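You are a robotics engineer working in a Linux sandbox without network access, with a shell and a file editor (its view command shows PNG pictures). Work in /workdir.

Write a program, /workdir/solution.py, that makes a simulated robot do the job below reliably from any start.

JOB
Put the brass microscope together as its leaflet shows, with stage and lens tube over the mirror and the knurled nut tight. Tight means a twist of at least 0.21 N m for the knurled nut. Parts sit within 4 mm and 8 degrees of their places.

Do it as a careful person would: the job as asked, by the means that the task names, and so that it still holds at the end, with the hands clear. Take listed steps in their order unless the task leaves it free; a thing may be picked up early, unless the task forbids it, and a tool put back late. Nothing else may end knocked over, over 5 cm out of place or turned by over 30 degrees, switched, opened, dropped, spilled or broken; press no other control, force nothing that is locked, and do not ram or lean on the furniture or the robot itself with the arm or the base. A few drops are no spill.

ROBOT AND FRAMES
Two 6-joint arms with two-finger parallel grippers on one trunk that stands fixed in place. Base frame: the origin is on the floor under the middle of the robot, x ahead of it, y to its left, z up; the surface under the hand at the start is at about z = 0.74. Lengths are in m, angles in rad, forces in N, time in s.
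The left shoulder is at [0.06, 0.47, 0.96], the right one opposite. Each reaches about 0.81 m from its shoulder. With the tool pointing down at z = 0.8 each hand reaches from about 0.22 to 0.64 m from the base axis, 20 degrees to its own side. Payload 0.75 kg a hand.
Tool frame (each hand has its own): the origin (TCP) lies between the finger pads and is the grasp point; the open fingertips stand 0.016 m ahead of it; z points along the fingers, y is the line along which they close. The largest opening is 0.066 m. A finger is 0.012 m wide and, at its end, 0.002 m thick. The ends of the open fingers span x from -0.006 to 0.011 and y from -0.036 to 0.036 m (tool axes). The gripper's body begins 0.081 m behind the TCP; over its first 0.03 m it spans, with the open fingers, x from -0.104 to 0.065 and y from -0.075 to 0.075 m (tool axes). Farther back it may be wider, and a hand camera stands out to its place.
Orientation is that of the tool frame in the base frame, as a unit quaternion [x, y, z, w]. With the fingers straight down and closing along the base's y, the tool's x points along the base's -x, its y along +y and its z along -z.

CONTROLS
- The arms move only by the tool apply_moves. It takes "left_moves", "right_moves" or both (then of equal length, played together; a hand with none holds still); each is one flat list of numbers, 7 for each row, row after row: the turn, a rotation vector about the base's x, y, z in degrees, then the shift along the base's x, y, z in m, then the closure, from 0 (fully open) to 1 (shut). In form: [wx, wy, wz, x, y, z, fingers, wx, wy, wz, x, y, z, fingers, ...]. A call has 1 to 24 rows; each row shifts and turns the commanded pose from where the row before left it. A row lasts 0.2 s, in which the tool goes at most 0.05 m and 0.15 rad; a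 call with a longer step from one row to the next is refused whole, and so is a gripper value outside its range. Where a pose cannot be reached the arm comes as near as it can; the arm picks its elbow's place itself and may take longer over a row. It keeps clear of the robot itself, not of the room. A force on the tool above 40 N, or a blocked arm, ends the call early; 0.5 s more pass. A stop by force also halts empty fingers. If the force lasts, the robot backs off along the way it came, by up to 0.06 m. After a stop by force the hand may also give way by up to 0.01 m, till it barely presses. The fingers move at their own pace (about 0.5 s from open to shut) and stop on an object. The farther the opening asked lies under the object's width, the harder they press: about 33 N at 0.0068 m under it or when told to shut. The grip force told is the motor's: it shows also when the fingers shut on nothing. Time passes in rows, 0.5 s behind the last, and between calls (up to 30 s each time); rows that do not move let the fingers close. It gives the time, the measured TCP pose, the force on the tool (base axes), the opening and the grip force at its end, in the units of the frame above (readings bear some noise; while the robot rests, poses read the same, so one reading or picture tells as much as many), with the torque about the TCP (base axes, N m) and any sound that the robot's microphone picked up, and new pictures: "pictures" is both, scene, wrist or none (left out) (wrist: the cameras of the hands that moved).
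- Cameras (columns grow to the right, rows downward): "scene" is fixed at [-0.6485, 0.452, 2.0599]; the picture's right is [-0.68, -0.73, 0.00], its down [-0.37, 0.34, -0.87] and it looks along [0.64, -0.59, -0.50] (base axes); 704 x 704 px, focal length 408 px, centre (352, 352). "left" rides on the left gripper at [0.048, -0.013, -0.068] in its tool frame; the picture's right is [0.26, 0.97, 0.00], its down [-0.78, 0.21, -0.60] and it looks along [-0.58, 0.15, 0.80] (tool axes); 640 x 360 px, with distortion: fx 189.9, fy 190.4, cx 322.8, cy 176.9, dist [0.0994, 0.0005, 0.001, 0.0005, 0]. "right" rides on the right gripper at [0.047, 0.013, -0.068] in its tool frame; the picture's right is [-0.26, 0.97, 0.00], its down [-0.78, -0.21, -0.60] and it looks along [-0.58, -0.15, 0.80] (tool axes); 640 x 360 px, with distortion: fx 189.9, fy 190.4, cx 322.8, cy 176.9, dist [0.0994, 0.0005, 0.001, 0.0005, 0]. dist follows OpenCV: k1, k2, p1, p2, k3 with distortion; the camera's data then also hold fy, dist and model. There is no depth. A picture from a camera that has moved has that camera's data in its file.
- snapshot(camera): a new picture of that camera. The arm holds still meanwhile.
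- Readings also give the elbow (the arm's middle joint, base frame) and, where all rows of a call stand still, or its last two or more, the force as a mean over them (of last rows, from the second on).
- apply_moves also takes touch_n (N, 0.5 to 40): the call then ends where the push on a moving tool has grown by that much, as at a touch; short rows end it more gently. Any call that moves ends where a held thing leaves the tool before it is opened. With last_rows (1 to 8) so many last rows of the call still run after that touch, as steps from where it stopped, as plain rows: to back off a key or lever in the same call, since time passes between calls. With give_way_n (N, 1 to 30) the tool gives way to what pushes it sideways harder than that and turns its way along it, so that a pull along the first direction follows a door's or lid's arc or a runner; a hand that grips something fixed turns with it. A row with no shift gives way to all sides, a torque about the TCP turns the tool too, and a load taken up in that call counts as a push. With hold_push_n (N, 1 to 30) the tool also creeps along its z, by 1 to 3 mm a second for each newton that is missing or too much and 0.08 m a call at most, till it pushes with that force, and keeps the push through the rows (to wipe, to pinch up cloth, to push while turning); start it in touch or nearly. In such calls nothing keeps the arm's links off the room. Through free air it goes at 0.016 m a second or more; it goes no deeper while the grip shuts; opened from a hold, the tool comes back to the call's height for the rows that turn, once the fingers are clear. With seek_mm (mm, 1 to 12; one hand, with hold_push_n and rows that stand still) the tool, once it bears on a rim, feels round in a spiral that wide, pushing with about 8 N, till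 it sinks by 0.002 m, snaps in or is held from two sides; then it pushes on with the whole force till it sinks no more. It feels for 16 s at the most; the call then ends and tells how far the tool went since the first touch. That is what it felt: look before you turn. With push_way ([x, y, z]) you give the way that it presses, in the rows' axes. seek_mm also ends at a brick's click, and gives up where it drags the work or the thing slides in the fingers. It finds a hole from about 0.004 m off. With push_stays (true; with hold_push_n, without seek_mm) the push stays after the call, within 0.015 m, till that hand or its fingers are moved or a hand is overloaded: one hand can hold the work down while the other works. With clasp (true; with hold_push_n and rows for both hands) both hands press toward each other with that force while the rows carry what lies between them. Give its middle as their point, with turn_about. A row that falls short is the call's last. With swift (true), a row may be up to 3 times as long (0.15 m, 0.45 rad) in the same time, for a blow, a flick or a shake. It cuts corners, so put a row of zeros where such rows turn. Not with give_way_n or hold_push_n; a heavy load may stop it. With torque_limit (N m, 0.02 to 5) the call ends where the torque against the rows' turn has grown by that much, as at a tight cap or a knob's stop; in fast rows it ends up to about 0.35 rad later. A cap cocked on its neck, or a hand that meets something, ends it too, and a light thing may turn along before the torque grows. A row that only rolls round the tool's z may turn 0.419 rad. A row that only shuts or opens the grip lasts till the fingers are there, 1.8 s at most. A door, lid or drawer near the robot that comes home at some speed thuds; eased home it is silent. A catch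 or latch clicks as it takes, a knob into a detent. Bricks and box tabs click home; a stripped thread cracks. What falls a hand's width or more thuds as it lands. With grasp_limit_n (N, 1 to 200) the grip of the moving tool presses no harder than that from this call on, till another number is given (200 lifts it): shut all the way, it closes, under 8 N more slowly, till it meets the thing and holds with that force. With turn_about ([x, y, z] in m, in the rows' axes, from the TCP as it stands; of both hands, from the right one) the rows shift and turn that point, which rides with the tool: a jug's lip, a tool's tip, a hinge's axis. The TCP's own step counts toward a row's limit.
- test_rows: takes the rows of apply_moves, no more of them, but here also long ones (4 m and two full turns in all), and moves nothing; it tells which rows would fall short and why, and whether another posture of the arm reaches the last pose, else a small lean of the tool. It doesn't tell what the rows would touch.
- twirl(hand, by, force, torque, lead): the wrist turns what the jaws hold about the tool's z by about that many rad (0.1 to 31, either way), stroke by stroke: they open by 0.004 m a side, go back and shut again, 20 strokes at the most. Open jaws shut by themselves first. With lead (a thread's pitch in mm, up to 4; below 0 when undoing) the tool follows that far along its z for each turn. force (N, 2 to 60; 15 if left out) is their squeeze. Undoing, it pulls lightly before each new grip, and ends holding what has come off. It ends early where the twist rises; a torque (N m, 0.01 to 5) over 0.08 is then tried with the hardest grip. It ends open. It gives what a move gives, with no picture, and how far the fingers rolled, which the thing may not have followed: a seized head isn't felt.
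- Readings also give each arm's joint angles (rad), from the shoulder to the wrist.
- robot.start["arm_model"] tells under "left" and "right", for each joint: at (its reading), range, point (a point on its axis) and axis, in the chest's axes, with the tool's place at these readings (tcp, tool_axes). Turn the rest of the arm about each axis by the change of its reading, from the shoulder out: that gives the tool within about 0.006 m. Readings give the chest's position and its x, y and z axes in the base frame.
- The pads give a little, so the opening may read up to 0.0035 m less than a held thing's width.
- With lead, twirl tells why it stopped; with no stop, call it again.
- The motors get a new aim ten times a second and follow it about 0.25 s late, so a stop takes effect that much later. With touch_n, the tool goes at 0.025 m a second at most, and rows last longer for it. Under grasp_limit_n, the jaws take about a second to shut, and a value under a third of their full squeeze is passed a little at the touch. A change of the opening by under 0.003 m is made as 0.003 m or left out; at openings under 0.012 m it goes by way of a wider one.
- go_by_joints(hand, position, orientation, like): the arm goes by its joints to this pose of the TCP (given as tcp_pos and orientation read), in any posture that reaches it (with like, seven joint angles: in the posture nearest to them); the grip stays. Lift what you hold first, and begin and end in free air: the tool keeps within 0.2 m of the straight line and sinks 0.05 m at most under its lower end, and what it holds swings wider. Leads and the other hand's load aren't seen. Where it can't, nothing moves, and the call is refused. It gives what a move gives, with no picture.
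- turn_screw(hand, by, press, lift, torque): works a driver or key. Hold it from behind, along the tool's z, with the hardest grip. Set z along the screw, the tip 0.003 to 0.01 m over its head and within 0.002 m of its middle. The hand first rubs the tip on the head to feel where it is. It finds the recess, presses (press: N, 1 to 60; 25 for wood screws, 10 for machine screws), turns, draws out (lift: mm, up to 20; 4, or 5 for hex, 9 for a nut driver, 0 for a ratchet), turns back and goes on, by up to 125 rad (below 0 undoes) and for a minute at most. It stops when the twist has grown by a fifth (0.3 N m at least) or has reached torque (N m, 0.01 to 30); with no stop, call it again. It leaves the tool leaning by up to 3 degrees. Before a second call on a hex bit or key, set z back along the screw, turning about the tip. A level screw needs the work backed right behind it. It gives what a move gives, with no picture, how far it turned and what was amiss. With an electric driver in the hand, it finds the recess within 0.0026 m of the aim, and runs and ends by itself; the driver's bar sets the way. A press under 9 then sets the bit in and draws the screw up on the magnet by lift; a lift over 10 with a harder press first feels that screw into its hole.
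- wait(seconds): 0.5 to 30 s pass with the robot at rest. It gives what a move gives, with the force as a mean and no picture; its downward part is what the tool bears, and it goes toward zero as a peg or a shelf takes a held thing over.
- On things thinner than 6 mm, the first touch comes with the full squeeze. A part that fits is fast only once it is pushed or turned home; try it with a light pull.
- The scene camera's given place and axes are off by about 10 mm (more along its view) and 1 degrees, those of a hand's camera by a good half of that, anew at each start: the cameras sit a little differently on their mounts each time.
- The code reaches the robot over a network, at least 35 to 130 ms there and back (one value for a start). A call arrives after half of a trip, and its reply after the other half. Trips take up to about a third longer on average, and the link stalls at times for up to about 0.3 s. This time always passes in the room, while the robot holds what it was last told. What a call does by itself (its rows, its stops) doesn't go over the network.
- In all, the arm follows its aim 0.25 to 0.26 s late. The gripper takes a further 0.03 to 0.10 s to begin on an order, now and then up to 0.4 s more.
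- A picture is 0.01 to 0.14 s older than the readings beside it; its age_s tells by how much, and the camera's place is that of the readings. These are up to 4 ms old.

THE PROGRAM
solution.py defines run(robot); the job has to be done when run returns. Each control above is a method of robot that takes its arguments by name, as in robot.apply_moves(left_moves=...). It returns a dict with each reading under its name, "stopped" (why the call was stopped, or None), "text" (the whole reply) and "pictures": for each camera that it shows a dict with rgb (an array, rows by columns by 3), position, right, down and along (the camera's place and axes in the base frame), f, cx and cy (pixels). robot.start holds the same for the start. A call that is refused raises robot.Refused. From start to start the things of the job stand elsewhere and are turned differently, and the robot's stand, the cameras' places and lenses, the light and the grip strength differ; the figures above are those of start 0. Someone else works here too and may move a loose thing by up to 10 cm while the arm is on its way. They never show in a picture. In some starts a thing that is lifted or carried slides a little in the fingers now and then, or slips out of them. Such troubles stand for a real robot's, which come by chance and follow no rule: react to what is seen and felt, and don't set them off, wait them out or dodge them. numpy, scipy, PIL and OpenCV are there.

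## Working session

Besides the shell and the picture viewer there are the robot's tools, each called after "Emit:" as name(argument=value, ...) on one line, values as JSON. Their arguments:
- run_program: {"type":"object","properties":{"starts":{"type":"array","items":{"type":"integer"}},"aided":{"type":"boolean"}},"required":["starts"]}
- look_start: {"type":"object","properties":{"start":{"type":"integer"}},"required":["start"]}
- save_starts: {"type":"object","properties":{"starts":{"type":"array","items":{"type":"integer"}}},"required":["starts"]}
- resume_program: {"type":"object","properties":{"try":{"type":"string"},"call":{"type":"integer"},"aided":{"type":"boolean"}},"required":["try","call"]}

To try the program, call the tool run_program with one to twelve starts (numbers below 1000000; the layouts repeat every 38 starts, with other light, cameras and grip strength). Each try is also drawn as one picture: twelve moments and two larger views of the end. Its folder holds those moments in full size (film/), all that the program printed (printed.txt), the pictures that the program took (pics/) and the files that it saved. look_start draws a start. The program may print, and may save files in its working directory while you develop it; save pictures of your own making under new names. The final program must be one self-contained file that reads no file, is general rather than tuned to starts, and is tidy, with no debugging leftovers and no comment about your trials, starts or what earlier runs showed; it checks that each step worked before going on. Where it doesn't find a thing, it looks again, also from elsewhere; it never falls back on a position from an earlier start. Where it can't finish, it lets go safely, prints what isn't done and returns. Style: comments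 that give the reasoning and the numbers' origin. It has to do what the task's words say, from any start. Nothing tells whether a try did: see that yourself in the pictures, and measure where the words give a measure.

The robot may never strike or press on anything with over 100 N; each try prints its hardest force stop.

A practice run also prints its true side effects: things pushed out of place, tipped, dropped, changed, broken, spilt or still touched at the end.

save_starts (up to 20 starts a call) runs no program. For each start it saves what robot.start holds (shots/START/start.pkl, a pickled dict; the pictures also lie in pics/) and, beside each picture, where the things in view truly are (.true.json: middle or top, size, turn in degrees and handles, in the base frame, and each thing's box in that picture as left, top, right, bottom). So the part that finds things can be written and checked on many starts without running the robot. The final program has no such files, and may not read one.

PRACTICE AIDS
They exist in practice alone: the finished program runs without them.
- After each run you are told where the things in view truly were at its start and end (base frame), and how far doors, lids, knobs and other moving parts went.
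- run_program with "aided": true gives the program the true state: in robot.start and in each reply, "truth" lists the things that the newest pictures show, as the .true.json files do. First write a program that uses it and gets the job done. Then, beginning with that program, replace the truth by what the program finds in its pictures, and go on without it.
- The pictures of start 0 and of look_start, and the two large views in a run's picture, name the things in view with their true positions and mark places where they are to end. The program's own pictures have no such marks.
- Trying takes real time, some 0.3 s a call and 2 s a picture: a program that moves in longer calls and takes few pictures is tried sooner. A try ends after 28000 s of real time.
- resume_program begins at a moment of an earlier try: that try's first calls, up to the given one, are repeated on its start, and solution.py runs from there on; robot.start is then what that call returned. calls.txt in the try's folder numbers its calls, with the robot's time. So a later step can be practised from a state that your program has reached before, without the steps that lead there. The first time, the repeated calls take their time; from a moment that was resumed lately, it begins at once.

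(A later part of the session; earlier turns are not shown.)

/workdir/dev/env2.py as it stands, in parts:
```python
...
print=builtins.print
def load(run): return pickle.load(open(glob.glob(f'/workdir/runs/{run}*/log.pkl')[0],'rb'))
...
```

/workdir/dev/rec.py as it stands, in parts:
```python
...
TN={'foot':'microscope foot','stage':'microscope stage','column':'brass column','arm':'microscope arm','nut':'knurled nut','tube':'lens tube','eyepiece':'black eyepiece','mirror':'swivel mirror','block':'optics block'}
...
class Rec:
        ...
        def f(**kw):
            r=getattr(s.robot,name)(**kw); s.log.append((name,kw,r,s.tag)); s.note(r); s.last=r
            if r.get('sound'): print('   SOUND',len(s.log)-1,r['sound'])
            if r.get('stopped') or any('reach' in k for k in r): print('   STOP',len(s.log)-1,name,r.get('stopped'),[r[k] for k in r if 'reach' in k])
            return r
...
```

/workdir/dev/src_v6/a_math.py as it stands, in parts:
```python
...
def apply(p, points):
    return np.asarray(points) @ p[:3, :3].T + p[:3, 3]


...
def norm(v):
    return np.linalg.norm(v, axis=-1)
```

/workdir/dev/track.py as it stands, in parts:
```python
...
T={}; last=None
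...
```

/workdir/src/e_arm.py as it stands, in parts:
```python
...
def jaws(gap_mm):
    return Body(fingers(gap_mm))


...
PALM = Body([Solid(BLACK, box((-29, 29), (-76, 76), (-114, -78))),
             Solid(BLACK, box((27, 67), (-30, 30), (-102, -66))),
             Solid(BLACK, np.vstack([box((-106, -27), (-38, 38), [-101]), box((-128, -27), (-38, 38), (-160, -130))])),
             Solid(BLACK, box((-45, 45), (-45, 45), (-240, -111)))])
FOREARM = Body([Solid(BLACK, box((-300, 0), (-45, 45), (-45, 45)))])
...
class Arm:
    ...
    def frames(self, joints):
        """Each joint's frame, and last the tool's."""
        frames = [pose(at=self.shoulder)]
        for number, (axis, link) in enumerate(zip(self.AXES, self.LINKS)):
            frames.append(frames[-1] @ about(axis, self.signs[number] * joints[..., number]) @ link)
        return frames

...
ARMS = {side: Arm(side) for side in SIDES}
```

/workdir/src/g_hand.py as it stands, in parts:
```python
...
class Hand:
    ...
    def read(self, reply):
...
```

```bash
cd /workdir; cp -r src dev/src_v7; sh dev/build.sh; cat dev/rec.py dev/main.py dev/sub.py dev/rep.sh dev/env2.py dev/plansim.py dev/ins.py dev/e14.py
```

```text
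2354 solution.py


# ---- development only
import pickle, time
TN={'foot':'microscope foot','stage':'microscope stage','column':'brass column','arm':'microscope arm','nut':'knurled nut','tube':'lens tube','eyepiece':'black eyepiece','mirror':'swivel mirror','block':'optics block'}
np.set_printoptions(precision=2,suppress=True,linewidth=200)
U=np.array([57.3,57.3,57.3,1e3,1e3,1e3])
import builtins
def print(*a):
    with open('dbg.txt','a') as f: builtins.print(*a,file=f)
class Rec:
    def __init__(s,robot):
        s.robot=robot; s.start=robot.start; s.Refused=robot.Refused; s.log=[('start',{},robot.start,'')]; s.tag=''; s.T={}; s.note(robot.start); s.fits=[]; s.last=robot.start
    def true(s,n):
        t=s.T.get(TN[n]); return t and f"[{n} {t['centre']} {t['yaw']:.0f} t{t['tilt']}]"
    def note(s,r): s.T.update({t['name']:t for t in r.get('truth',[])})
    def __getattr__(s,name):
        def f(**kw):
            r=getattr(s.robot,name)(**kw); s.log.append((name,kw,r,s.tag)); s.note(r); s.last=r
            if r.get('sound'): print('   SOUND',len(s.log)-1,r['sound'])
            if r.get('stopped') or any('reach' in k for k in r): print('   STOP',len(s.log)-1,name,r.get('stopped'),[r[k] for k in r if 'reach' in k])
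            return r
        return f
    def save(s):
        pickle.dump(s.log,open('log.pkl','wb')); pickle.dump(s.fits,open('fits.pkl','wb'))
def true_pose(name,t):
    off={'foot':43.1,'stage':39.6,'arm':32.1}.get(name,0)*MM
    c=np.array(t['centre']); c[2]=0.74 if name!='mirror' and abs(t['foot_top_z'][0]-0.74)<0.0015 else t['foot_top_z'][0]
    return pose(rot(z=(t['yaw']-90)*DEG),c)@shift(-off)

def run(robot):
    import traceback
    R=Rec(robot); job=Job(R); R.states=[]
    fit0=job.fit
    def fit(view,name,*a):
        f=fit0(view,name,*a)
        if f.count>0: R.fits.append((len(R.log)-1,view.side,name,f.outline.pixels.astype(np.float32),f.hits.astype(np.float32),f.score,f.surprise,bool(a)))
        return f
    job.fit=fit
    reg0=job.register
    def register(view,*a):
        out=reg0(view,*a); b=job.belief
        R.states.append((len(R.log)-1,view.side,view.gap,{n:b.place(n) for n in b.parent},dict(b.parent),out,dict(R.T)))
        return out
    job.register=register
    t0=time.process_time()
    try:
        try: job.work(); print('DONE',len(R.log),'cpu',time.process_time()-t0); builtins.print('DONE',len(R.log))
        except (Trouble,Hopeless) as e: print('GIVEUP',e,job.undone(),job.tight); builtins.print('GIVEUP',e)
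        R.tag='finish'; job.finish()
    except Exception: print(traceback.format_exc()); builtins.print('CRASH')
    finally: R.save(); pickle.dump(R.states,open('states.pkl','wb'))
def sub(f,a,b):
    f='/workdir/'+f; s=open(f).read(); assert s.count(a)==1,(f,a,s.count(a)); open(f,'w').write(s.replace(a,b))
def between(f,a,b,new):
    f='/workdir/'+f; s=open(f).read(); i=s.index(a); j=s.index(b,i) if b else len(s); open(f,'w').write(s[:i]+new+s[j:])
# short report of runs: rep.sh PREFIX
cd /workdir/runs; for d in $1*; do echo "== $d"; grep -E "^(MOVE|TROUBLE|DONE|GIVEUP|Traceback|[A-Za-z.]*Error)|SOUND|hard " $d/dbg.txt | awk '/^MOVE/{printf "%s:%s.%s>%s/%s ",$2,substr($3,1,1),substr($4,1,3),substr($5,1,1),$7; next}{print "\n  " substr($0,1,250)}'; done
import glob,pickle,json,sys,time,copy
for _f in sorted(glob.glob('/workdir/src/[a-z]_*.py'))+['/workdir/dev/rec.py']: exec(compile(open(_f).read(),_f,'exec'))
print=builtins.print
def load(run): return pickle.load(open(glob.glob(f'/workdir/runs/{run}*/log.pkl')[0],'rb'))
def shot(s): return pickle.load(open(f'/workdir/shots/{s}/start.pkl','rb'))
def tile(ims,cols,out):
    h=max(i.shape[0] for i in ims); w=max(i.shape[1] for i in ims); rows=(len(ims)+cols-1)//cols
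    M=np.zeros((rows*h,cols*w,3),np.uint8)
    for k,i in enumerate(ims): M[k//cols*h:k//cols*h+i.shape[0],k%cols*w:k%cols*w+i.shape[1]]=i
    cv2.imwrite(out,M)
def measured(r,h):
    t=ARMS[h].tool(np.delete(r[h+'_joint angles'],2)); t[:3,3]=r[h+'_tcp_pos']; return t
def commands(L,h):
    """yields (i, entry, list of commanded joint rows, measured joints)"""
    C=measured(L[0][2],h)
    for i,e in enumerate(L):
        if h+'_tcp_pos' not in e[2]: continue
        rows=[]
        for row in np.reshape(e[1].get(h+'_moves',[]),(-1,7)):
            C=pose(rot(*row[:3]*DEG)@C[:3,:3],C[:3,3]+row[3:6]); rows.append(ARMS[h].joints(C))
        M=measured(e[2],h)
        yield i,e,rows,ARMS[h].joints(M)
        if e[2].get('stopped'): C=M
exec(open('/workdir/dev/env2.py').read())
def truth_of(s):
    T={}
    for c in ('scene','left','right'):
        for t in json.load(open(f'/workdir/shots/{s}/pics/000_{c}.true.json'))['things']: T[t['name']]=t
    return T
class Fake:
    def __init__(s,start): s.start=start
def world(s):
    T=truth_of(s); P={n:true_pose(n,T[TN[n]]) for n in PARTS if TN[n] in T}
    if np.dot(P['block'][:3,0],P['mirror'][:3,3]-P['block'][:3,3])<0: P['block']=P['block']@about(2,np.pi)
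    F=P['foot']@shift(0.043)
    g=CORNER+CELL*np.stack(np.meshgrid(*[np.arange(n) for n in CELLS],indexing='ij'),-1)
    loc=apply(inv(F),np.dstack([g,np.full(g.shape[:2],TABLE)]))
    table=(loc[...,0]<0.235)&(loc[...,0]>-0.19)&(loc[...,1]>-0.285)&(loc[...,1]<0.37)
    cl=[apply(F,(-0.2-0.36*z,y,z)) for y in np.arange(-0.21,0.22,0.01) for z in np.arange(0,0.27,0.01)]
    cl+=[apply(F,(x,0.385,z)) for x in np.arange(-0.17,-0.04,0.01) for z in np.arange(0,0.15,0.01)]
    return P,np.array(cl),table

def simulate(s,seed=0):
    t0=time.time(); rig=Rig(Fake(shot(0))); out=[]; foot_ok=False
    if s>=1000: P,table,cl=pickle.load(open(sorted(glob.glob(f'/tmp/scene_*_start{s-1000}.pkl'))[-1],'rb'))
    else: P,cl,table=world(s)
    rng=np.random.default_rng(seed*100+s)
    for n in ORDER:
        if n not in P or (seed and n!='mirror' and rng.random()<0.3):
            base=P.get(n,pose(None,(0.35,P['foot'][1,3]-0.2,TABLE)))
            for k in range(100):
                T=shift(*rng.uniform(-0.07,0.07,2))@base@about(2,rng.uniform(-1,1)); pts=apply(T,PARTS[n].points)
                if table[cells_of(pts)].all() and distance_map(np.vstack([cl]+[apply(P[o],PARTS[o].points) for o in P if o!=n]))[cells_of(pts)].min()>0.015: P[n]=T; break
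    try:
      for k in range(25):
        S=Scene(rig.hands,dict(P),cl,table)
        m=None
        if not foot_ok:
            m=S.plan_foot()
            if m is None: foot_ok=True
        if m is None:
            n=next((n for n in ORDER if not S.seated(n)),None)
            if n is None: break
            m=S.plan(n)
            if m is None: out.append('NOPLAN '+n); P[n]=S.seat_of(n); continue
        want=m; m=S.with_foresight(m)
        if m is None: out.append(f'BLOCKED {want.name} by {want.blockers}'); break
        d=difference(P[m.name],m.end.place); P[m.name]=m.end.place; final=m.name!='foot' and Scene(rig.hands,P,cl,table).seated(m.name); T=m.end.place@m.grip.tool
        out.append(f"{m.hand.side[0].upper()}:{m.name[:3]}{'' if final or m.name=='foot' else '>'+m.onto}{'' if m.grip.firm else '~'}/{lean_of(T)/DEG:.0f}{'^' if T[2,0]>0.01 else ''}"+(f'({d[3]*100:.0f},{d[4]*100:.0f},{d[2]/DEG:.0f},ax{abs(T[0,1]):.1f})' if m.name=='foot' else ''))
      else: out.append('LOOP')
    except Trouble as e: out.append('TROUBLE '+str(e))
    print(s,f'{time.time()-t0:.0f}s',' '.join(out),flush=True)
if __name__=='__main__':
    for a in sys.argv[1:]: simulate(*map(int,a.split('.')))
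# ins.py PREFIX: how each insertion went
import sys,glob,re,numpy as np
TR={'mirror':13.5,'stage':84.8,'column':66.8,'arm':32.7,'nut':7.5,'tube':56.4,'eyepiece':20.6}
out=[]
for d in sorted(sum([glob.glob(f'/workdir/runs/{p}*') for p in sys.argv[1:]],[])):
    cur=None
    for l in open(d+'/dbg.txt'):
        w=l.split()
        if l.startswith('MOVE'): cur=dict(run=d.split('/')[-1],name=w[3],side=w[2][0],lean=w[6],steps=[],at=w[1]); out.append(cur) if w[4]=='seat' else 0
        m=re.match(r'\s{6}(\d+) (\d+) \[([^\]]*)\]',l)
        if m and cur: cur['steps'].append((int(m[2]),*map(float,m[3].split())))
for c in sorted(out,key=lambda c:c['name']):
    s=np.array(c['steps'])
    if not len(s): continue
    h=s[:,3]-TR[c['name']]; st=s[:,0]>0
    print(c['name'][:3],c['run'][:3]+'_'+c['run'][9:],c['side'],c['lean'],'n',len(s),'stalls',int(s[:,0].max()),'@%.0f'%s[s[:,0].argmax(),3] if st.any() else '', '|',' '.join('%.1f/%.0f'%(np.hypot(*r[1:3]),hh) for r,hh in zip(s[:5],h)))

def run(robot):
    rig=Rig(robot); rng=np.random.default_rng(1); out=[]
    for h in rig.hands.values():
        tool = pose(aimed(0, np.pi), h.arm.shoulder * (1, 0.95, 1) + (0.22, 0, 0.06))
        h.follow(np.linspace(h.joints,h.arm.joints(tool),40))
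    n=0
    while n<260:
        h=rig.hands[SIDES[n%2]]; s=1 if h.side=='left' else -1
        T=pose(rot(*rng.uniform(-0.8,0.8,2))@aimed(0,rng.uniform(-3,3)),(rng.uniform(0.2,0.42),s*rng.uniform(-0.25,0.3),rng.uniform(0.75,1.0)))
        q=h.arm.joints(T)
        if h.arm.room(q)<0 or q[0]<0.95: continue
        n+=1
        way=h.arm.tool(np.linspace(h.joints,q,13)); way[0]=h.command
        rows=np.c_[difference(way[:-1],way[1:])/np.repeat([DEG,1],3),np.zeros(12)]
        try: r=robot.test_rows(**{h.side+'_moves':rows.ravel().tolist()}); txt=r['text']
        except robot.Refused as e: txt='REF '+str(e)
        out.append((h.side,q,txt))
    pickle.dump(out,open('body.pkl','wb'))
```

```bash
cd /workdir; export OMP_NUM_THREADS=1 OPENBLAS_NUM_THREADS=1; cat > /tmp/b.py <<'E'
exec(open('/workdir/dev/env2.py').read())
D=pickle.load(open('/workdir/runs/027_start8/body.pkl','rb'))
bad=[d for d in D if 'body' in d[2]]
print(len(bad)); print(bad[0][2]); print(bad[1][2]); print(set(d[2][:60] for d in D if 'body' not in d[2]))
rows=[]
for side,q,t in D+[('left',np.array([1.27,1.07,0.92,0.08,0.39,-0.2]),'body'),('left',np.array([1.27,0.58,1.72,-1.07,0.43,-1.55]),'body')]:
    fr=ARMS[side].frames(q); T=fr[-1]
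    pts=apply(T,PALM.corners); f=apply(fr[3],FOREARM.corners); j=apply(T,jaws(66).corners)
    rows.append(('body' in t, side[0], T[:3,3], apply(T,(0,0,-0.2)), pts[pts[:,0].argmin()], pts[pts[:,2].argmin()], fr[2][:3,3], fr[3][:3,3]))
for r in sorted(rows,key=lambda r:r[4][0])[:75]: print(*r[:6])
E
python3 /tmp/b.py
```

```text
29
right hand would fall short: row 12 (row 12: the arm would meet the robot's body; short by 0.032 m and 0.157 rad; no clear posture reaches the last pose from here; it does with the tool turned by [-0.227, 0.454, 0.105] rad about the base axes)
right hand would fall short: row 10, 11, 12 (row 10: the arm would meet the robot's body; short by 0.021 m and 0.122 rad; no clear posture reaches the last pose from here)
{'every row is in reach'}
True l [0.21 0.01 0.77] [ 0.08 -0.08  0.9 ] [ 0.   -0.04  0.79] [ 0.09 -0.08  0.75]
True l [ 0.21 -0.22  0.85] [ 0.08 -0.12  0.97] [ 0.   -0.2   0.88] [ 0.12 -0.16  0.83]
False l [ 0.21 -0.07  0.97] [ 0.08 -0.07  1.13] [ 0.01 -0.09  1.02] [ 0.06 -0.1   0.98]
True l [ 0.22 -0.03  0.8 ] [ 0.09 -0.    0.95] [ 0.02 -0.02  0.94] [ 0.07 -0.01  0.8 ]
True l [ 0.2  -0.03  0.84] [0.09 0.   1.  ] [0.02 0.04 1.  ] [ 0.09 -0.01  0.86]
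True l [0.21 0.05 0.84] [ 0.1  -0.08  0.94] [ 0.03 -0.06  0.97] [ 0.12 -0.11  0.79]
False r [ 0.21 -0.03  0.91] [ 0.09 -0.13  1.03] [ 0.03 -0.1   1.06] [ 0.13 -0.15  0.89]
False r [ 0.21 -0.19  0.94] [ 0.11 -0.09  1.08] [ 0.03 -0.08  1.08] [ 0.15 -0.11  0.93]
False r [ 0.24 -0.14  0.95] [ 0.11 -0.24  1.06] [ 0.03 -0.16  0.97] [ 0.15 -0.2   0.92]
False r [ 0.23 -0.25  0.94] [ 0.11 -0.24  1.09] [ 0.03 -0.25  1.09] [ 0.09 -0.21  0.95]
True r [ 0.24 -0.05  0.77] [ 0.12 -0.06  0.93] [ 0.03 -0.03  0.82] [ 0.09 -0.03  0.79]
False r [ 0.23 -0.28  0.88] [ 0.11 -0.17  0.99] [ 0.04 -0.17  0.99] [ 0.16 -0.19  0.86]
True r [ 0.23 -0.29  0.75] [ 0.11 -0.17  0.86] [ 0.04 -0.19  0.87] [ 0.14 -0.23  0.73]
False l [0.24 0.   0.84] [0.11 0.12 0.95] [0.04 0.11 0.95] [0.17 0.07 0.82]
True r [0.24 0.04 0.83] [ 0.11 -0.05  0.96] [ 0.04 -0.04  0.96] [ 0.15 -0.03  0.82]
False l [0.21 0.24 0.98] [0.12 0.23 1.16] [0.04 0.22 1.17] [0.12 0.21 1.01]
False l [0.25 0.23 0.88] [0.11 0.17 1.01] [0.04 0.15 0.99] [0.15 0.16 0.87]
False r [ 0.22 -0.1   0.91] [ 0.12 -0.12  1.08] [ 0.04 -0.11  1.09] [ 0.12 -0.12  0.93]
False l [0.23 0.16 0.91] [0.12 0.21 1.07] [0.05 0.21 1.07] [0.14 0.18 0.92]
False r [ 0.25 -0.01  0.96] [0.12 0.08 1.08] [0.05 0.07 1.08] [0.13 0.08 0.93]
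False r [0.24 0.06 0.91] [0.15 0.06 1.09] [0.05 0.06 1.  ] [0.09 0.05 0.96]
False r [0.2  0.16 0.89] [0.11 0.04 1.01] [0.05 0.   1.  ] [0.13 0.08 0.87]
False l [0.21 0.16 0.88] [0.18 0.06 1.06] [0.05 0.09 1.  ] [0.19 0.06 0.91]
True l [0.23 0.07 0.77] [0.13 0.19 0.9 ] [0.05 0.2  0.89] [0.18 0.17 0.77]
False r [ 0.2  -0.22  0.92] [ 0.11 -0.27  1.09] [ 0.05 -0.31  1.09] [ 0.1  -0.26  0.94]
True r [0.25 0.07 0.78] [0.12 0.09 0.93] [0.06 0.04 0.94] [0.14 0.1  0.79]
True r [ 0.26 -0.22  0.79] [ 0.13 -0.12  0.9 ] [ 0.06 -0.12  0.89] [ 0.2  -0.15  0.77]
False l [0.24 0.15 0.94] [0.16 0.21 1.12] [0.06 0.15 1.05] [0.15 0.22 0.97]
False l [ 0.26 -0.22  0.9 ] [ 0.13 -0.11  1.  ] [ 0.06 -0.1   0.98] [ 0.16 -0.17  0.87]
False l [0.21 0.12 0.98] [0.18 0.   1.14] [0.06 0.   1.07] [0.21 0.01 1.  ]
False l [0.25 0.16 0.99] [0.14 0.16 1.15] [0.06 0.15 1.15] [0.14 0.17 1.01]
False l [0.24 0.02 0.98] [0.17 0.12 1.15] [0.06 0.08 1.07] [0.13 0.12 1.  ]
False r [ 0.27 -0.21  0.87] [ 0.15 -0.2   1.02] [ 0.07 -0.21  0.91] [ 0.12 -0.21  0.88]
True l [0.28 0.24 0.79] [0.14 0.21 0.93] [0.07 0.22 0.92] [0.17 0.21 0.79]
False r [ 0.26 -0.3   0.97] [ 0.15 -0.33  1.13] [ 0.07 -0.26  1.04] [ 0.16 -0.34  0.99]
True r [ 0.27 -0.05  0.81] [0.14 0.04 0.94] [ 0.07 -0.06  0.87] [0.17 0.   0.8 ]
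False r [ 0.24 -0.29  0.89] [ 0.14 -0.24  1.06] [ 0.07 -0.34  1.  ] [ 0.13 -0.26  0.92]
True l [0.22 0.15 0.78] [0.14 0.21 0.95] [0.07 0.2  0.96] [0.15 0.23 0.8 ]
False r [ 0.27 -0.14  0.9 ] [ 0.14 -0.15  1.06] [ 0.07 -0.17  1.05] [ 0.16 -0.14  0.91]
False l [0.23 0.12 0.91] [0.14 0.09 1.09] [0.07 0.06 1.1 ] [0.12 0.11 0.95]
False r [0.25 0.2  0.97] [0.18 0.08 1.11] [0.07 0.13 1.05] [0.22 0.09 0.97]
False l [0.23 0.24 1.  ] [0.19 0.12 1.15] [0.07 0.14 1.09] [0.23 0.13 1.01]
False l [0.27 0.04 0.95] [0.14 0.13 1.07] [0.07 0.15 1.04] [0.19 0.09 0.93]
True l [ 0.25 -0.12  0.76] [ 0.19 -0.07  0.95] [ 0.07 -0.08  0.87] [ 0.18 -0.04  0.81]
True r [0.24 0.01 0.82] [ 0.15 -0.12  0.93] [ 0.08 -0.11  0.95] [ 0.17 -0.05  0.8 ]
False l [ 0.26 -0.08  0.88] [ 0.17 -0.09  1.06] [ 0.08 -0.14  0.97] [ 0.12 -0.12  0.92]
True l [ 0.23 -0.07  0.8 ] [ 0.14 -0.09  0.98] [ 0.08 -0.12  0.99] [ 0.14 -0.09  0.83]
False l [ 0.23 -0.1   0.86] [ 0.2  -0.02  1.04] [ 0.08 -0.03  0.97] [ 0.18 -0.01  0.89]
False r [0.22 0.11 0.94] [ 0.14 -0.03  1.07] [ 0.08 -0.02  1.1 ] [0.18 0.02 0.93]
False r [0.25 0.07 0.9 ] [0.2  0.05 1.09] [0.08 0.03 1.02] [ 0.2  -0.01  0.96]
False l [ 0.21 -0.12  0.79] [ 0.22 -0.01  0.96] [ 0.08 -0.03  0.9 ] [ 0.21 -0.01  0.81]
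False r [ 0.28 -0.06  0.98] [ 0.16 -0.01  1.13] [ 0.08 -0.02  1.12] [ 0.17 -0.02  0.98]
False r [ 0.27 -0.1   0.9 ] [ 0.19 -0.12  1.08] [ 0.09 -0.07  1.  ] [ 0.13 -0.14  0.95]
False r [ 0.28 -0.16  0.93] [ 0.17 -0.07  1.07] [ 0.09 -0.05  1.05] [ 0.15 -0.08  0.92]
False l [0.29 0.23 0.97] [0.17 0.22 1.13] [0.09 0.2  1.02] [0.14 0.22 0.98]
False l [ 0.3  -0.05  0.82] [ 0.17 -0.1   0.96] [ 0.09 -0.11  0.95] [ 0.2  -0.09  0.82]
False r [ 0.24 -0.04  0.83] [0.19 0.1  0.98] [0.09 0.   0.98] [0.18 0.06 0.84]
False l [0.26 0.08 0.98] [0.17 0.15 1.14] [0.09 0.15 1.14] [0.16 0.13 1.  ]
False r [ 0.29 -0.24  0.81] [ 0.17 -0.12  0.92] [ 0.09 -0.13  0.91] [ 0.24 -0.16  0.79]
False l [0.29 0.06 0.91] [ 0.2  -0.03  1.06] [0.1  0.03 0.98] [ 0.21 -0.01  0.92]
False r [ 0.29 -0.22  0.98] [ 0.16 -0.16  1.12] [ 0.1  -0.19  1.13] [ 0.19 -0.18  0.98]
True r [ 0.27 -0.07  0.78] [ 0.17 -0.06  0.96] [ 0.1  -0.05  0.96] [ 0.17 -0.08  0.81]
False r [ 0.29 -0.19  0.9 ] [ 0.2  -0.08  1.05] [ 0.1  -0.12  0.97] [ 0.21 -0.1   0.9 ]
False l [0.26 0.09 0.96] [0.16 0.01 1.11] [ 0.1  -0.03  1.1 ] [0.2  0.01 0.97]
False l [0.25 0.05 0.99] [0.17 0.02 1.17] [0.1  0.02 1.19] [0.15 0.01 1.03]
False l [0.27 0.04 0.83] [0.16 0.17 0.94] [0.1  0.14 0.98] [0.17 0.19 0.79]
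False l [0.29 0.12 0.86] [0.18 0.06 1.02] [0.1  0.14 0.94] [0.19 0.06 0.87]
False l [ 0.21 -0.11  0.98] [ 0.16 -0.07  1.17] [ 0.1  -0.03  1.18] [ 0.15 -0.04  1.01]
False l [ 0.25 -0.11  0.83] [ 0.23 -0.02  1.01] [ 0.1  -0.06  0.97] [ 0.22 -0.    0.87]
False l [0.21 0.18 0.9 ] [0.16 0.22 1.08] [0.1  0.19 1.12] [0.17 0.26 0.94]
False r [0.3  0.2  0.83] [0.18 0.08 0.95] [0.1  0.16 0.87] [0.22 0.13 0.81]
False l [0.31 0.27 0.9 ] [0.17 0.24 1.04] [0.1  0.28 0.93] [0.16 0.28 0.9 ]
True r [ 0.21 -0.23  0.77] [ 0.17 -0.21  0.97] [ 0.1  -0.18  0.99] [ 0.14 -0.18  0.82]
False r [ 0.28 -0.13  0.99] [ 0.22 -0.2   1.16] [ 0.1  -0.16  1.08] [ 0.25 -0.23  1.02]
False l [ 0.22 -0.02  0.95] [0.17 0.02 1.14] [0.11 0.06 1.16] [0.16 0.05 0.99]
```

```bash
cd /workdir; export OMP_NUM_THREADS=1 OPENBLAS_NUM_THREADS=1; cat > /tmp/b.py <<'E'
exec(open('/workdir/dev/env2.py').read())
D=pickle.load(open('/workdir/runs/027_start8/body.pkl','rb'))
D=D+[('left',np.array([1.27,1.07,0.92,0.08,0.39,-0.2]),'body'),('left',np.array([1.27,0.58,1.72,-1.07,0.43,-1.55]),'body')]
bad=np.array(['body' in d[2] for d in D])
# simple: points on the tool's axis
AX=np.array([(0,0,z) for z in np.arange(-0.2,0.001,0.02)])
P=[]
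for side,q,t in D:
    fr=ARMS[side].frames(q); T=fr[-1]
    P.append(dict(palm=apply(T,PALM.corners),axis=apply(T,AX),fore=apply(fr[3],[(x,0,0) for x in np.arange(-0.3,0.01,0.03)]),jaw=apply(T,jaws(66).corners)))
for keys in (['palm'],['palm','jaw'],['axis'],['axis','fore']):
    pts=np.array([np.vstack([p[k] for k in keys]) for p in P]); res=[]
    for X in np.arange(0.0,0.3,0.01):
        for Z in np.arange(0.66,0.95,0.01):
            d=norm(np.maximum(0,np.stack([pts[...,0]-X,pts[...,2]-Z],-1))).min(1)
            thr=d[bad].max(); res.append(((d[~bad]<=thr).sum(),round(X,2),round(Z,2),round(thr,3)))
    print(keys,sorted(res)[:5])
for p,d,b in zip(P,D,bad):
    if b: print(d[0][0],p['axis'][-1],p['axis'][0],p['fore'][0],d[1],d[2][28:130].split('short by')[-1][:25])
E
python3 /tmp/b.py
```

```text
['palm'] [(np.int64(41), np.float64(0.22), np.float64(0.85), np.float64(0.013)), (np.int64(41), np.float64(0.23), np.float64(0.85), np.float64(0.007)), (np.int64(41), np.float64(0.23), np.float64(0.86), np.float64(0.002)), (np.int64(43), np.float64(0.22), np.float64(0.84), np.float64(0.02)), (np.int64(44), np.float64(0.17), np.float64(0.9), np.float64(0.005))]
['palm', 'jaw'] [(np.int64(6), np.float64(0.14), np.float64(0.8), np.float64(0.038)), (np.int64(6), np.float64(0.15), np.float64(0.81), np.float64(0.027)), (np.int64(6), np.float64(0.16), np.float64(0.82), np.float64(0.017)), (np.int64(7), np.float64(0.09), np.float64(0.74), np.float64(0.112)), (np.int64(7), np.float64(0.09), np.float64(0.75), np.float64(0.105))]
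['axis'] [(np.int64(36), np.float64(0.27), np.float64(0.86), np.float64(0.001)), (np.int64(37), np.float64(0.26), np.float64(0.83), np.float64(0.025)), (np.int64(37), np.float64(0.27), np.float64(0.84), np.float64(0.013)), (np.int64(38), np.float64(0.23), np.float64(0.77), np.float64(0.084)), (np.int64(38), np.float64(0.24), np.float64(0.79), np.float64(0.064))]
['axis', 'fore'] [(np.int64(36), np.float64(0.27), np.float64(0.86), np.float64(0.001)), (np.int64(37), np.float64(0.26), np.float64(0.83), np.float64(0.025)), (np.int64(37), np.float64(0.27), np.float64(0.84), np.float64(0.013)), (np.int64(38), np.float64(0.23), np.float64(0.77), np.float64(0.084)), (np.int64(38), np.float64(0.24), np.float64(0.79), np.float64(0.064))]
r [0.24 0.04 0.83] [ 0.11 -0.05  0.96] [ 0.09 -0.25  1.17] [ 1.44  0.6   1.79 -1.48  0.58 -2.4 ]  0.032 m and 0.157 rad; n
r [ 0.23 -0.29  0.75] [ 0.11 -0.17  0.86] [ 0.1  -0.24  1.15] [ 1.4   0.69  2.24 -0.87  1.13  0.77]  0.021 m and 0.122 rad; n
l [0.24 0.09 0.76] [0.19 0.12 0.95] [0.13 0.28 1.19] [ 1.22  0.51  2.01 -0.41  0.43  1.28]  0.02 m and 0.017 rad; no
r [0.25 0.07 0.78] [0.12 0.09 0.93] [ 0.09 -0.18  1.06] [ 1.47  1.04  0.98 -0.77  1.27  0.16]  0.055 m and 0.122 rad; n
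l [0.21 0.27 0.8 ] [0.17 0.2  0.98] [0.11 0.34 1.23] [ 1.2   0.26  2.32 -0.45  0.92 -0.06]  0.026 m and 0.14 rad; no
l [0.21 0.01 0.8 ] [0.3  0.03 0.97] [0.18 0.25 1.13] [ 1.07  0.77  1.37  0.48  1.23 -1.35]  0.004 m and 0.017 rad; n
r [ 0.22 -0.04  0.76] [ 0.27 -0.08  0.94] [ 0.17 -0.26  1.16] [1.08 0.67 1.7  0.51 0.76 1.73]  0.021 m and 0.052 rad; n
l [0.25 0.01 0.75] [ 0.21 -0.01  0.95] [0.14 0.22 1.12] [ 1.26  0.82  1.38 -0.23  0.99 -0.8 ]  0.015 m and 0.052 rad; n
l [ 0.21 -0.22  0.85] [ 0.08 -0.12  0.97] [0.07 0.17 1.03] [ 1.54  1.13  0.68 -0.98  0.86 -0.51]  0.007 m and 0.017 rad; n
r [ 0.21 -0.06  0.79] [ 0.26 -0.14  0.96] [ 0.17 -0.3   1.19] [ 1.01  0.51  1.96  0.95  0.64 -0.97]  0.024 m and 0.035 rad; n
r [ 0.27 -0.05  0.81] [0.14 0.04 0.94] [ 0.1  -0.21  1.11] [ 1.41  0.86  1.32 -0.77  1.49 -2.21]  0.016 m and 0.087 rad; n
l [0.21 0.01 0.77] [ 0.08 -0.08  0.9 ] [0.07 0.18 1.05] [ 1.54  1.07  1.05 -0.71  1.61 -1.12]  0.038 m and 0.157 rad; n
l [ 0.2  -0.03  0.84] [0.09 0.   1.  ] [0.07 0.25 1.17] [ 1.51  0.61  1.56 -0.79  0.91 -2.49]  0.016 m and 0.087 rad; n
r [0.24 0.01 0.82] [ 0.15 -0.12  0.93] [ 0.11 -0.27  1.19] [ 1.33  0.54  2.05 -2.37  0.47 -2.85]  0.004 m and 0.017 rad; n
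l [0.23 0.07 0.77] [0.13 0.19 0.9 ] [0.11 0.27 1.19] [ 1.34  0.53  2.31 -2.42  0.63 -1.83]  0.081 m and 0.471 rad; n
l [0.23 0.07 0.78] [0.25 0.2  0.92] [0.17 0.31 1.19] [0.96 0.5  2.19 1.87 0.5  1.84]  0.027 m and 0.175 rad; n
r [ 0.29 -0.29  0.77] [ 0.2  -0.16  0.9 ] [ 0.15 -0.27  1.18] [ 1.14  0.59  2.14 -0.8   1.12 -0.83]  0.027 m and 0.227 rad; n
l [ 0.22 -0.03  0.8 ] [ 0.09 -0.    0.95] [0.07 0.22 1.14] [ 1.51  0.74  1.54 -0.97  0.93 -1.4 ]  0.049 m and 0.209 rad; n
l [0.22 0.15 0.78] [0.14 0.21 0.95] [0.11 0.32 1.22] [ 1.26  0.33  2.41 -1.81  0.31 -2.23]  0.065 m and 0.471 rad; n
r [ 0.2  -0.29  0.76] [ 0.27 -0.18  0.91] [ 0.19 -0.29  1.18] [ 0.95  0.59  2.05 -0.05  1.21  0.23]  0.028 m and 0.087 rad; n
l [ 0.25 -0.12  0.76] [ 0.19 -0.07  0.95] [0.12 0.19 1.07] [ 1.34  1.    1.   -0.36  0.88 -1.35]  0.006 m and 0.017 rad; n
r [ 0.26 -0.22  0.79] [ 0.13 -0.12  0.9 ] [ 0.1  -0.25  1.17] [ 1.38  0.62  2.05 -0.87  1.27  2.57]  0.01 m and 0.035 rad; no
l [0.28 0.24 0.79] [0.14 0.21 0.93] [0.11 0.31 1.21] [ 1.27  0.4   2.41 -1.34  0.8   1.53]  0.023 m and 0.07 rad; no
r [ 0.21 -0.1   0.77] [ 0.18 -0.08  0.97] [ 0.12 -0.28  1.19] [ 1.27  0.52  1.88 -0.26  0.79  2.87]  0.047 m and 0.105 rad; n
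l [ 0.23 -0.07  0.8 ] [ 0.14 -0.09  0.98] [0.1  0.19 1.08] [ 1.42  0.96  0.96 -0.47  1.26  1.3 ]  0.004 m and 0.0 rad; no 
l [0.21 0.05 0.84] [ 0.1  -0.08  0.94] [0.08 0.19 1.07] [ 1.51  1.    1.03 -0.72  1.89 -0.15]  0.023 m and 0.07 rad; no
r [ 0.21 -0.23  0.77] [ 0.17 -0.21  0.97] [ 0.11 -0.34  1.23] [ 1.18  0.29  2.35 -0.44  0.6   2.67]  0.015 m and 0.035 rad; n
r [ 0.24 -0.05  0.77] [ 0.12 -0.06  0.93] [ 0.09 -0.25  1.16] [ 1.43  0.64  1.83 -0.96  0.77 -1.1 ]  0.015 m and 0.07 rad; no
r [ 0.27 -0.07  0.78] [ 0.17 -0.06  0.96] [ 0.12 -0.26  1.17] [ 1.3   0.6   1.79 -0.77  0.8  -0.29]  0.012 m and 0.052 rad; n
l [ 0.26 -0.2   0.78] [ 0.23 -0.07  0.93] [0.15 0.19 1.05] [ 1.27  1.07  0.92  0.08  0.39 -0.2 ] 
l [ 0.29 -0.03  0.83] [0.19 0.05 0.98] [0.12 0.27 1.18] [ 1.27  0.58  1.72 -1.07  0.43 -1.55] 
```

```bash
cd /workdir; python3 dev/ins.py 026 | cut -c1-110 | awk 'NR%2==0' | head -50; grep -A26 "at entry" runs/026_start2/dbg.txt | sed -n 10,48p | cut -c1-130
```

```text
arm 026_10 l 0 n 6 stalls 0  | 0.3/-3 0.9/-11 0.7/-16 0.8/-28 0.8/-31
arm 026_13 l 20 n 12 stalls 0  | 0.6/-3 0.1/-6 0.2/-8 0.3/-12 1.6/-15
arm 026_2 l 0 n 8 stalls 2 @6 | 1.3/-3 2.8/-15 1.8/-17 1.9/-17 1.9/-17
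arm 026_4 r 0 n 9 stalls 2 @9 | 3.1/-3 1.1/-12 1.3/-16 0.7/-17 0.9/-17
arm 026_6 l 5 n 8 stalls 1 @10 | 1.2/-10 1.0/-15 0.6/-17 0.5/-17 0.7/-22
col 026_10 l 15 n 14 stalls 0  | 4.1/-3 1.5/-9 1.9/-17 0.6/-22 0.6/-28
col 026_13 l 20 n 12 stalls 0  | 2.1/-4 1.1/-10 0.7/-16 0.6/-22 0.9/-30
col 026_2 l 0 n 12 stalls 0  | 4.4/-3 1.0/-10 0.6/-17 0.4/-23 0.4/-29
col 026_4 r 30 n 12 stalls 0  | 4.2/-4 1.9/-11 1.2/-18 0.9/-24 0.6/-31
col 026_6 l 5 n 12 stalls 0  | 0.4/-2 0.3/-9 0.4/-15 0.5/-22 0.4/-29
eye 026_10 l 0 n 5 stalls 0  | 0.2/-7 0.4/-16 0.5/-21 0.9/-22 0.4/-22
eye 026_13 r 25 n 4 stalls 0  | 1.8/-6 1.0/-16 1.8/-20 2.2/-19
eye 026_2 r 25 n 11 stalls 1 @16 | 3.5/-1 3.2/-1 1.2/-4 0.8/-7 0.3/-9
eye 026_5 r 25 n 9 stalls 2 @12 | 5.7/-1 5.1/-1 3.5/-1 3.5/-8 1.7/-14
mir 026_0 l 25 n 14 stalls 6 @12 | 4.8/2 5.0/2 5.0/2 2.0/1 2.0/1
mir 026_10 l 50 n 15 stalls 8 @9 | 2.8/1 3.5/1 3.6/1 1.5/1 2.3/1
mir 026_13 r 15 n 15 stalls 5 @13 | 2.1/1 2.3/1 2.7/1 3.0/1 2.9/1
mir 026_2 r 15 n 14 stalls 2 @11 | 3.0/2 2.6/1 1.7/1 1.8/1 1.5/-2
mir 026_4 r 15 n 19 stalls 14 @7 | 4.5/1 4.5/1 4.2/1 3.0/1 2.9/1
mir 026_6 r 15 n 4 stalls 0  | 1.0/-2 0.6/-8 0.2/-12 0.0/-12
nut 026_1 l 10 n 5 stalls 1 @3 | 1.2/0 2.0/-0 0.9/-5 0.2/-6 0.2/-6
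nut 026_12 l 25 n 13 stalls 7 @4 | 1.8/1 2.1/1 2.0/1 2.6/-0 2.6/-0
nut 026_14 r 20 n 2 stalls 0  | 0.4/-6 0.2/-7
nut 026_4 l 25 n 13 stalls 10 @0 | 2.1/1 2.7/0 2.6/0 2.6/0 2.2/0
nut 026_6 l 0 n 8 stalls 3 @3 | 1.7/0 1.7/0 1.7/0 1.8/0 0.9/-4
sta 026_1 l 5 n 28 stalls 0  | 1.0/-3 0.3/-7 1.0/-12 0.5/-17 0.7/-20
sta 026_12 l 5 n 31 stalls 2 @1 | 0.9/-4 1.3/-11 0.6/-15 1.0/-19 1.1/-23
sta 026_14 l 0 n 14 stalls 0  | 1.0/-8 1.1/-17 0.5/-23 0.3/-30 0.3/-35
sta 026_3 l 5 n 15 stalls 0  | 0.2/-3 2.8/-11 0.5/-19 0.7/-26 0.3/-32
sta 026_5 l 20 n 29 stalls 1 @34 | 3.0/-1 0.7/-11 1.0/-17 0.2/-21 0.1/-24
sta 026_8 l 0 n 70 stalls 5 @65 | 0.5/-4 0.4/-6 2.3/-6 1.6/-6 1.4/-9
tub 026_1 l 0 n 13 stalls 0  | 2.6/-10 2.7/-17 1.2/-22 0.9/-25 0.4/-29
tub 026_12 l 0 n 19 stalls 0  | 3.8/-1 1.1/-5 1.3/-9 1.4/-13 0.8/-16
tub 026_14 r 30 n 10 stalls 0  | 4.5/-5 0.9/-14 1.1/-21 0.8/-27 0.4/-33
tub 026_4 r 0 n 14 stalls 1 @13 | 1.2/-3 0.7/-10 0.8/-16 0.8/-21 0.4/-26
tub 026_6 l 5 n 13 stalls 0  | 1.6/-10 0.2/-21 0.1/-29 0.2/-34 0.3/-38
      127 2 [ 0.99 -0.31  5.83] [-0.33  0.3  33.63] [ 0.86 -0.24  0.15  7.2   2.9   3.61]
      128 0 [ 0.76 -0.32  3.92] [0. 0. 0.] [ 0.77 -0.28 -0.72  7.69  2.7   4.91]
      129 0 [ 0.5  -0.08  3.77] [0. 0. 0.] [ 0.69 -0.32 -0.74  7.98  2.74  3.21]
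      130 1 [0.51 0.38 3.17] [0. 0. 0.] [ 0.72 -0.38 -0.99  8.3   3.12  2.71]
      132 2 [ 0.73 -0.12  1.31] [-0.33  0.3  33.63] [ 0.99 -0.21 -0.21  9.17  2.19  2.51]
      133 0 [ 0.55 -0.17  1.26] [0. 0. 0.] [ 1.03  0.01 -1.11  9.66  2.05  3.11]
  rests [-0.11 -1.02  1.5   0.94 -0.16  1.71] [mirror [0.345, 0.071, 0.77] -89 t0]
MOVE 141 left stage seat lean 5 [   0.07    0.03  135.97   80.06 -200.89   63.88]
   at entry 172 [-0.48  0.31 89.62]
      173 0 [-0.44 -1.94 83.29] [0. 0. 0.] [-1.71  0.36 -0.19  2.27 -1.23 -1.67]
      174 0 [-1.77 -0.62 76.8 ] [0. 0. 0.] [-1.64  0.5  -0.21  0.8  -1.23 -1.37]
      175 0 [-1.74 -0.73 72.9 ] [0. 0. 0.] [-1.61  0.61 -0.28 -0.3  -1.75 -3.97]
      176 0 [-0.28 -0.5  68.61] [0. 0. 0.] [-1.42  0.86 -0.36  0.13 -2.04 -3.57]
      177 0 [ 0.19 -0.11 63.59] [0. 0. 0.] [-1.59  0.82 -0.47  0.44 -1.9  -2.87]
      178 0 [ 0.17 -0.14 59.6 ] [0. 0. 0.] [-1.56  0.97 -0.39  0.7  -1.99 -3.87]
      179 0 [ 0.04 -0.21 55.54] [0. 0. 0.] [-1.68  0.86 -0.43  0.71 -2.12 -3.77]
      180 0 [-0.06  0.03 51.34] [0. 0. 0.] [-1.73  0.86 -0.49  0.7  -2.   -3.67]
      181 0 [-0.11  0.1  47.34] [0. 0. 0.] [-1.8   0.85 -0.58  0.66 -1.85 -3.87]
      182 0 [-0.15 -0.01 43.44] [0. 0. 0.] [-1.67  1.06 -0.4   0.69 -1.86 -3.97]
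      183 0 [-0.11 -0.12 38.86] [0. 0. 0.] [-1.67  1.01 -0.36  0.68 -1.96 -3.27]
      184 0 [-0.31 -0.31 34.56] [0. 0. 0.] [-1.57  1.11 -0.34  0.53 -2.23 -3.57]
      185 0 [-0.05 -0.13 30.13] [0. 0. 0.] [-1.59  0.76 -0.67  0.51 -2.3  -3.37]
      186 0 [ 0.01  0.34 25.66] [0. 0. 0.] [-1.36  0.64 -0.75  0.62 -2.01 -3.37]
      187 0 [-0.07 -0.33 20.75] [0. 0. 0.] [-1.53  0.71 -0.65  0.61 -2.31 -3.07]
      188 0 [-0.17  0.16 16.38] [0. 0. 0.] [-1.46  0.72 -0.64  0.56 -2.05 -3.47]
      189 0 [-0.11  0.   11.59] [0. 0. 0.] [-1.41  0.71 -0.56  0.58 -2.07 -3.07]
      190 0 [-0.16  0.07  7.38] [0. 0. 0.] [-1.38  0.71 -0.54  0.53 -1.98 -3.67]
      191 0 [-0.09 -0.29  2.48] [0. 0. 0.] [-1.4   0.69 -0.55  0.56 -2.24 -2.97]
      192 0 [-0.18 -0.03  0.58] [0. 0. 0.] [-1.28  0.8  -0.58  0.5  -2.2  -5.97]
      193 0 [-0.24 -0.02  0.58] [0. 0. 0.] [-1.2   0.88 -0.63  0.35 -2.22 -7.87]
  rests [-0.24  1.79 -0.2  -0.29  0.48  1.2 ] [stage [0.366, 0.071, 0.812] -90 t2]
MOVE 201 left column seat lean 0 [  -0.03    0.03    1.28    7.73 -127.25   82.02]
   at entry 235 [-0.66 -0.36 70.91]
      236 0 [ 3.18 -2.98 63.89] [0. 0. 0.] [ 0.47 -0.77 -0.02  3.16  2.27 -2.54]
      237 0 [ 0.98 -0.22 56.7 ] [0. 0. 0.] [ 0.62 -0.6  -0.04  3.26  1.58 -2.34]
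      238 0 [ 0.49  0.3  50.11] [0. 0. 0.] [ 0.6  -0.56 -0.12  3.12  1.25 -2.94]
      239 0 [ 0.44  0.03 43.81] [0. 0. 0.] [ 0.67 -0.44 -0.17  2.93  1.32 -3.24]
      240 0 [ 0.39 -0.04 37.46] [0. 0. 0.] [ 0.66 -0.53  0.17  2.65  1.4  -3.14]
      241 0 [ 0.16  0.23 30.98] [0. 0. 0.] [ 0.59 -0.61  0.4   2.59  1.21 -3.04]
```

```bash
cd /workdir; export OMP_NUM_THREADS=1 OPENBLAS_NUM_THREADS=1; cat dev/track.py; cat > /tmp/t.py <<'E'
exec(open('/workdir/dev/env2.py').read())
for run in sorted(glob.glob('/workdir/runs/026_*')+glob.glob('/workdir/runs/025_*')):
    L=pickle.load(open(run+'/log.pkl','rb')); T={}; out=[]; last=None
    for i,e in enumerate(L):
        now={t['name']:t for t in e[2].get('truth',[])}
        T.update(now)
        if TN['mirror'] in now and TN['foot'] in T:
            m=T[TN['mirror']]; f=T[TN['foot']]
            if abs(m['centre'][2]-0.77)<0.002 and norm(np.subtract(m['centre'],f['centre'])[:2])<0.025:
                d=(m['yaw']-f['yaw']+180)%360-180
                if last is None or abs(d-last)>=0.9: out.append(f"{i}{e[3][:3]}:{d:.0f}"); last=d
    print(run[-11:],' '.join(out))
E
python3 /tmp/t.py
```

```text
# track.py run name [name..]: true yaw/centre changes and the believed heading
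exec(open('/workdir/dev/env2.py').read())
run=sys.argv[1]; L=load(run); S={s[0]:s for s in pickle.load(open(glob.glob(f'/workdir/runs/{run}*/states.pkl')[0],'rb'))}
T={}; last=None
for i,e in enumerate(L):
    T.update({t['name']:t for t in e[2].get('truth',[])})
    if i not in S: continue
    cur=[]; txt=''
    for n in sys.argv[2:]:
        t=T.get(TN[n]); p=S[i][3].get(n)
        if t is None or p is None: continue
        cur+= [t['yaw'],heading(p)/DEG+90,*np.multiply(t['centre'],500)]
        txt+=f" | {n} {t['centre']} yaw {t['yaw']:.0f} t{t['tilt']} bel {wrap(heading(p)+np.pi/2)/DEG:.1f}{'*' if n in S[i][5] else ''}"
    if last is None or len(last)!=len(cur) or np.abs(np.subtract(cur,last)).max()>1.9: print(i,e[3],S[i][1][0],txt); last=cur
/025_start7 163mir:-1 239sta:-3
/025_start9 137mir:0 377nut:-1 533tig:0 534tig:-1 705tig:0
/026_start0 161mir:0
/026_start1 173mir:-2
026_start10 264mir:2 265mir:1 266mir:2 720tig:3
026_start12 103mir:4 104mir:3 106mir:2 107mir:3 108mir:4 344nut:3 345nut:4 648tig:3 651tig:4 897rec:11
026_start13 196mir:-1 451nut:-2 696tig:-1
026_start14 148mir:-2 149mir:-1 150mir:0
/026_start2 129mir:0 131mir:1
/026_start3 146mir:1 324arm:0
/026_start4 169mir:-1 170mir:0
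/026_start5 177mir:-2 267sta:-9
/026_start6 148mir:-1
/026_start8 130mir:-1
```

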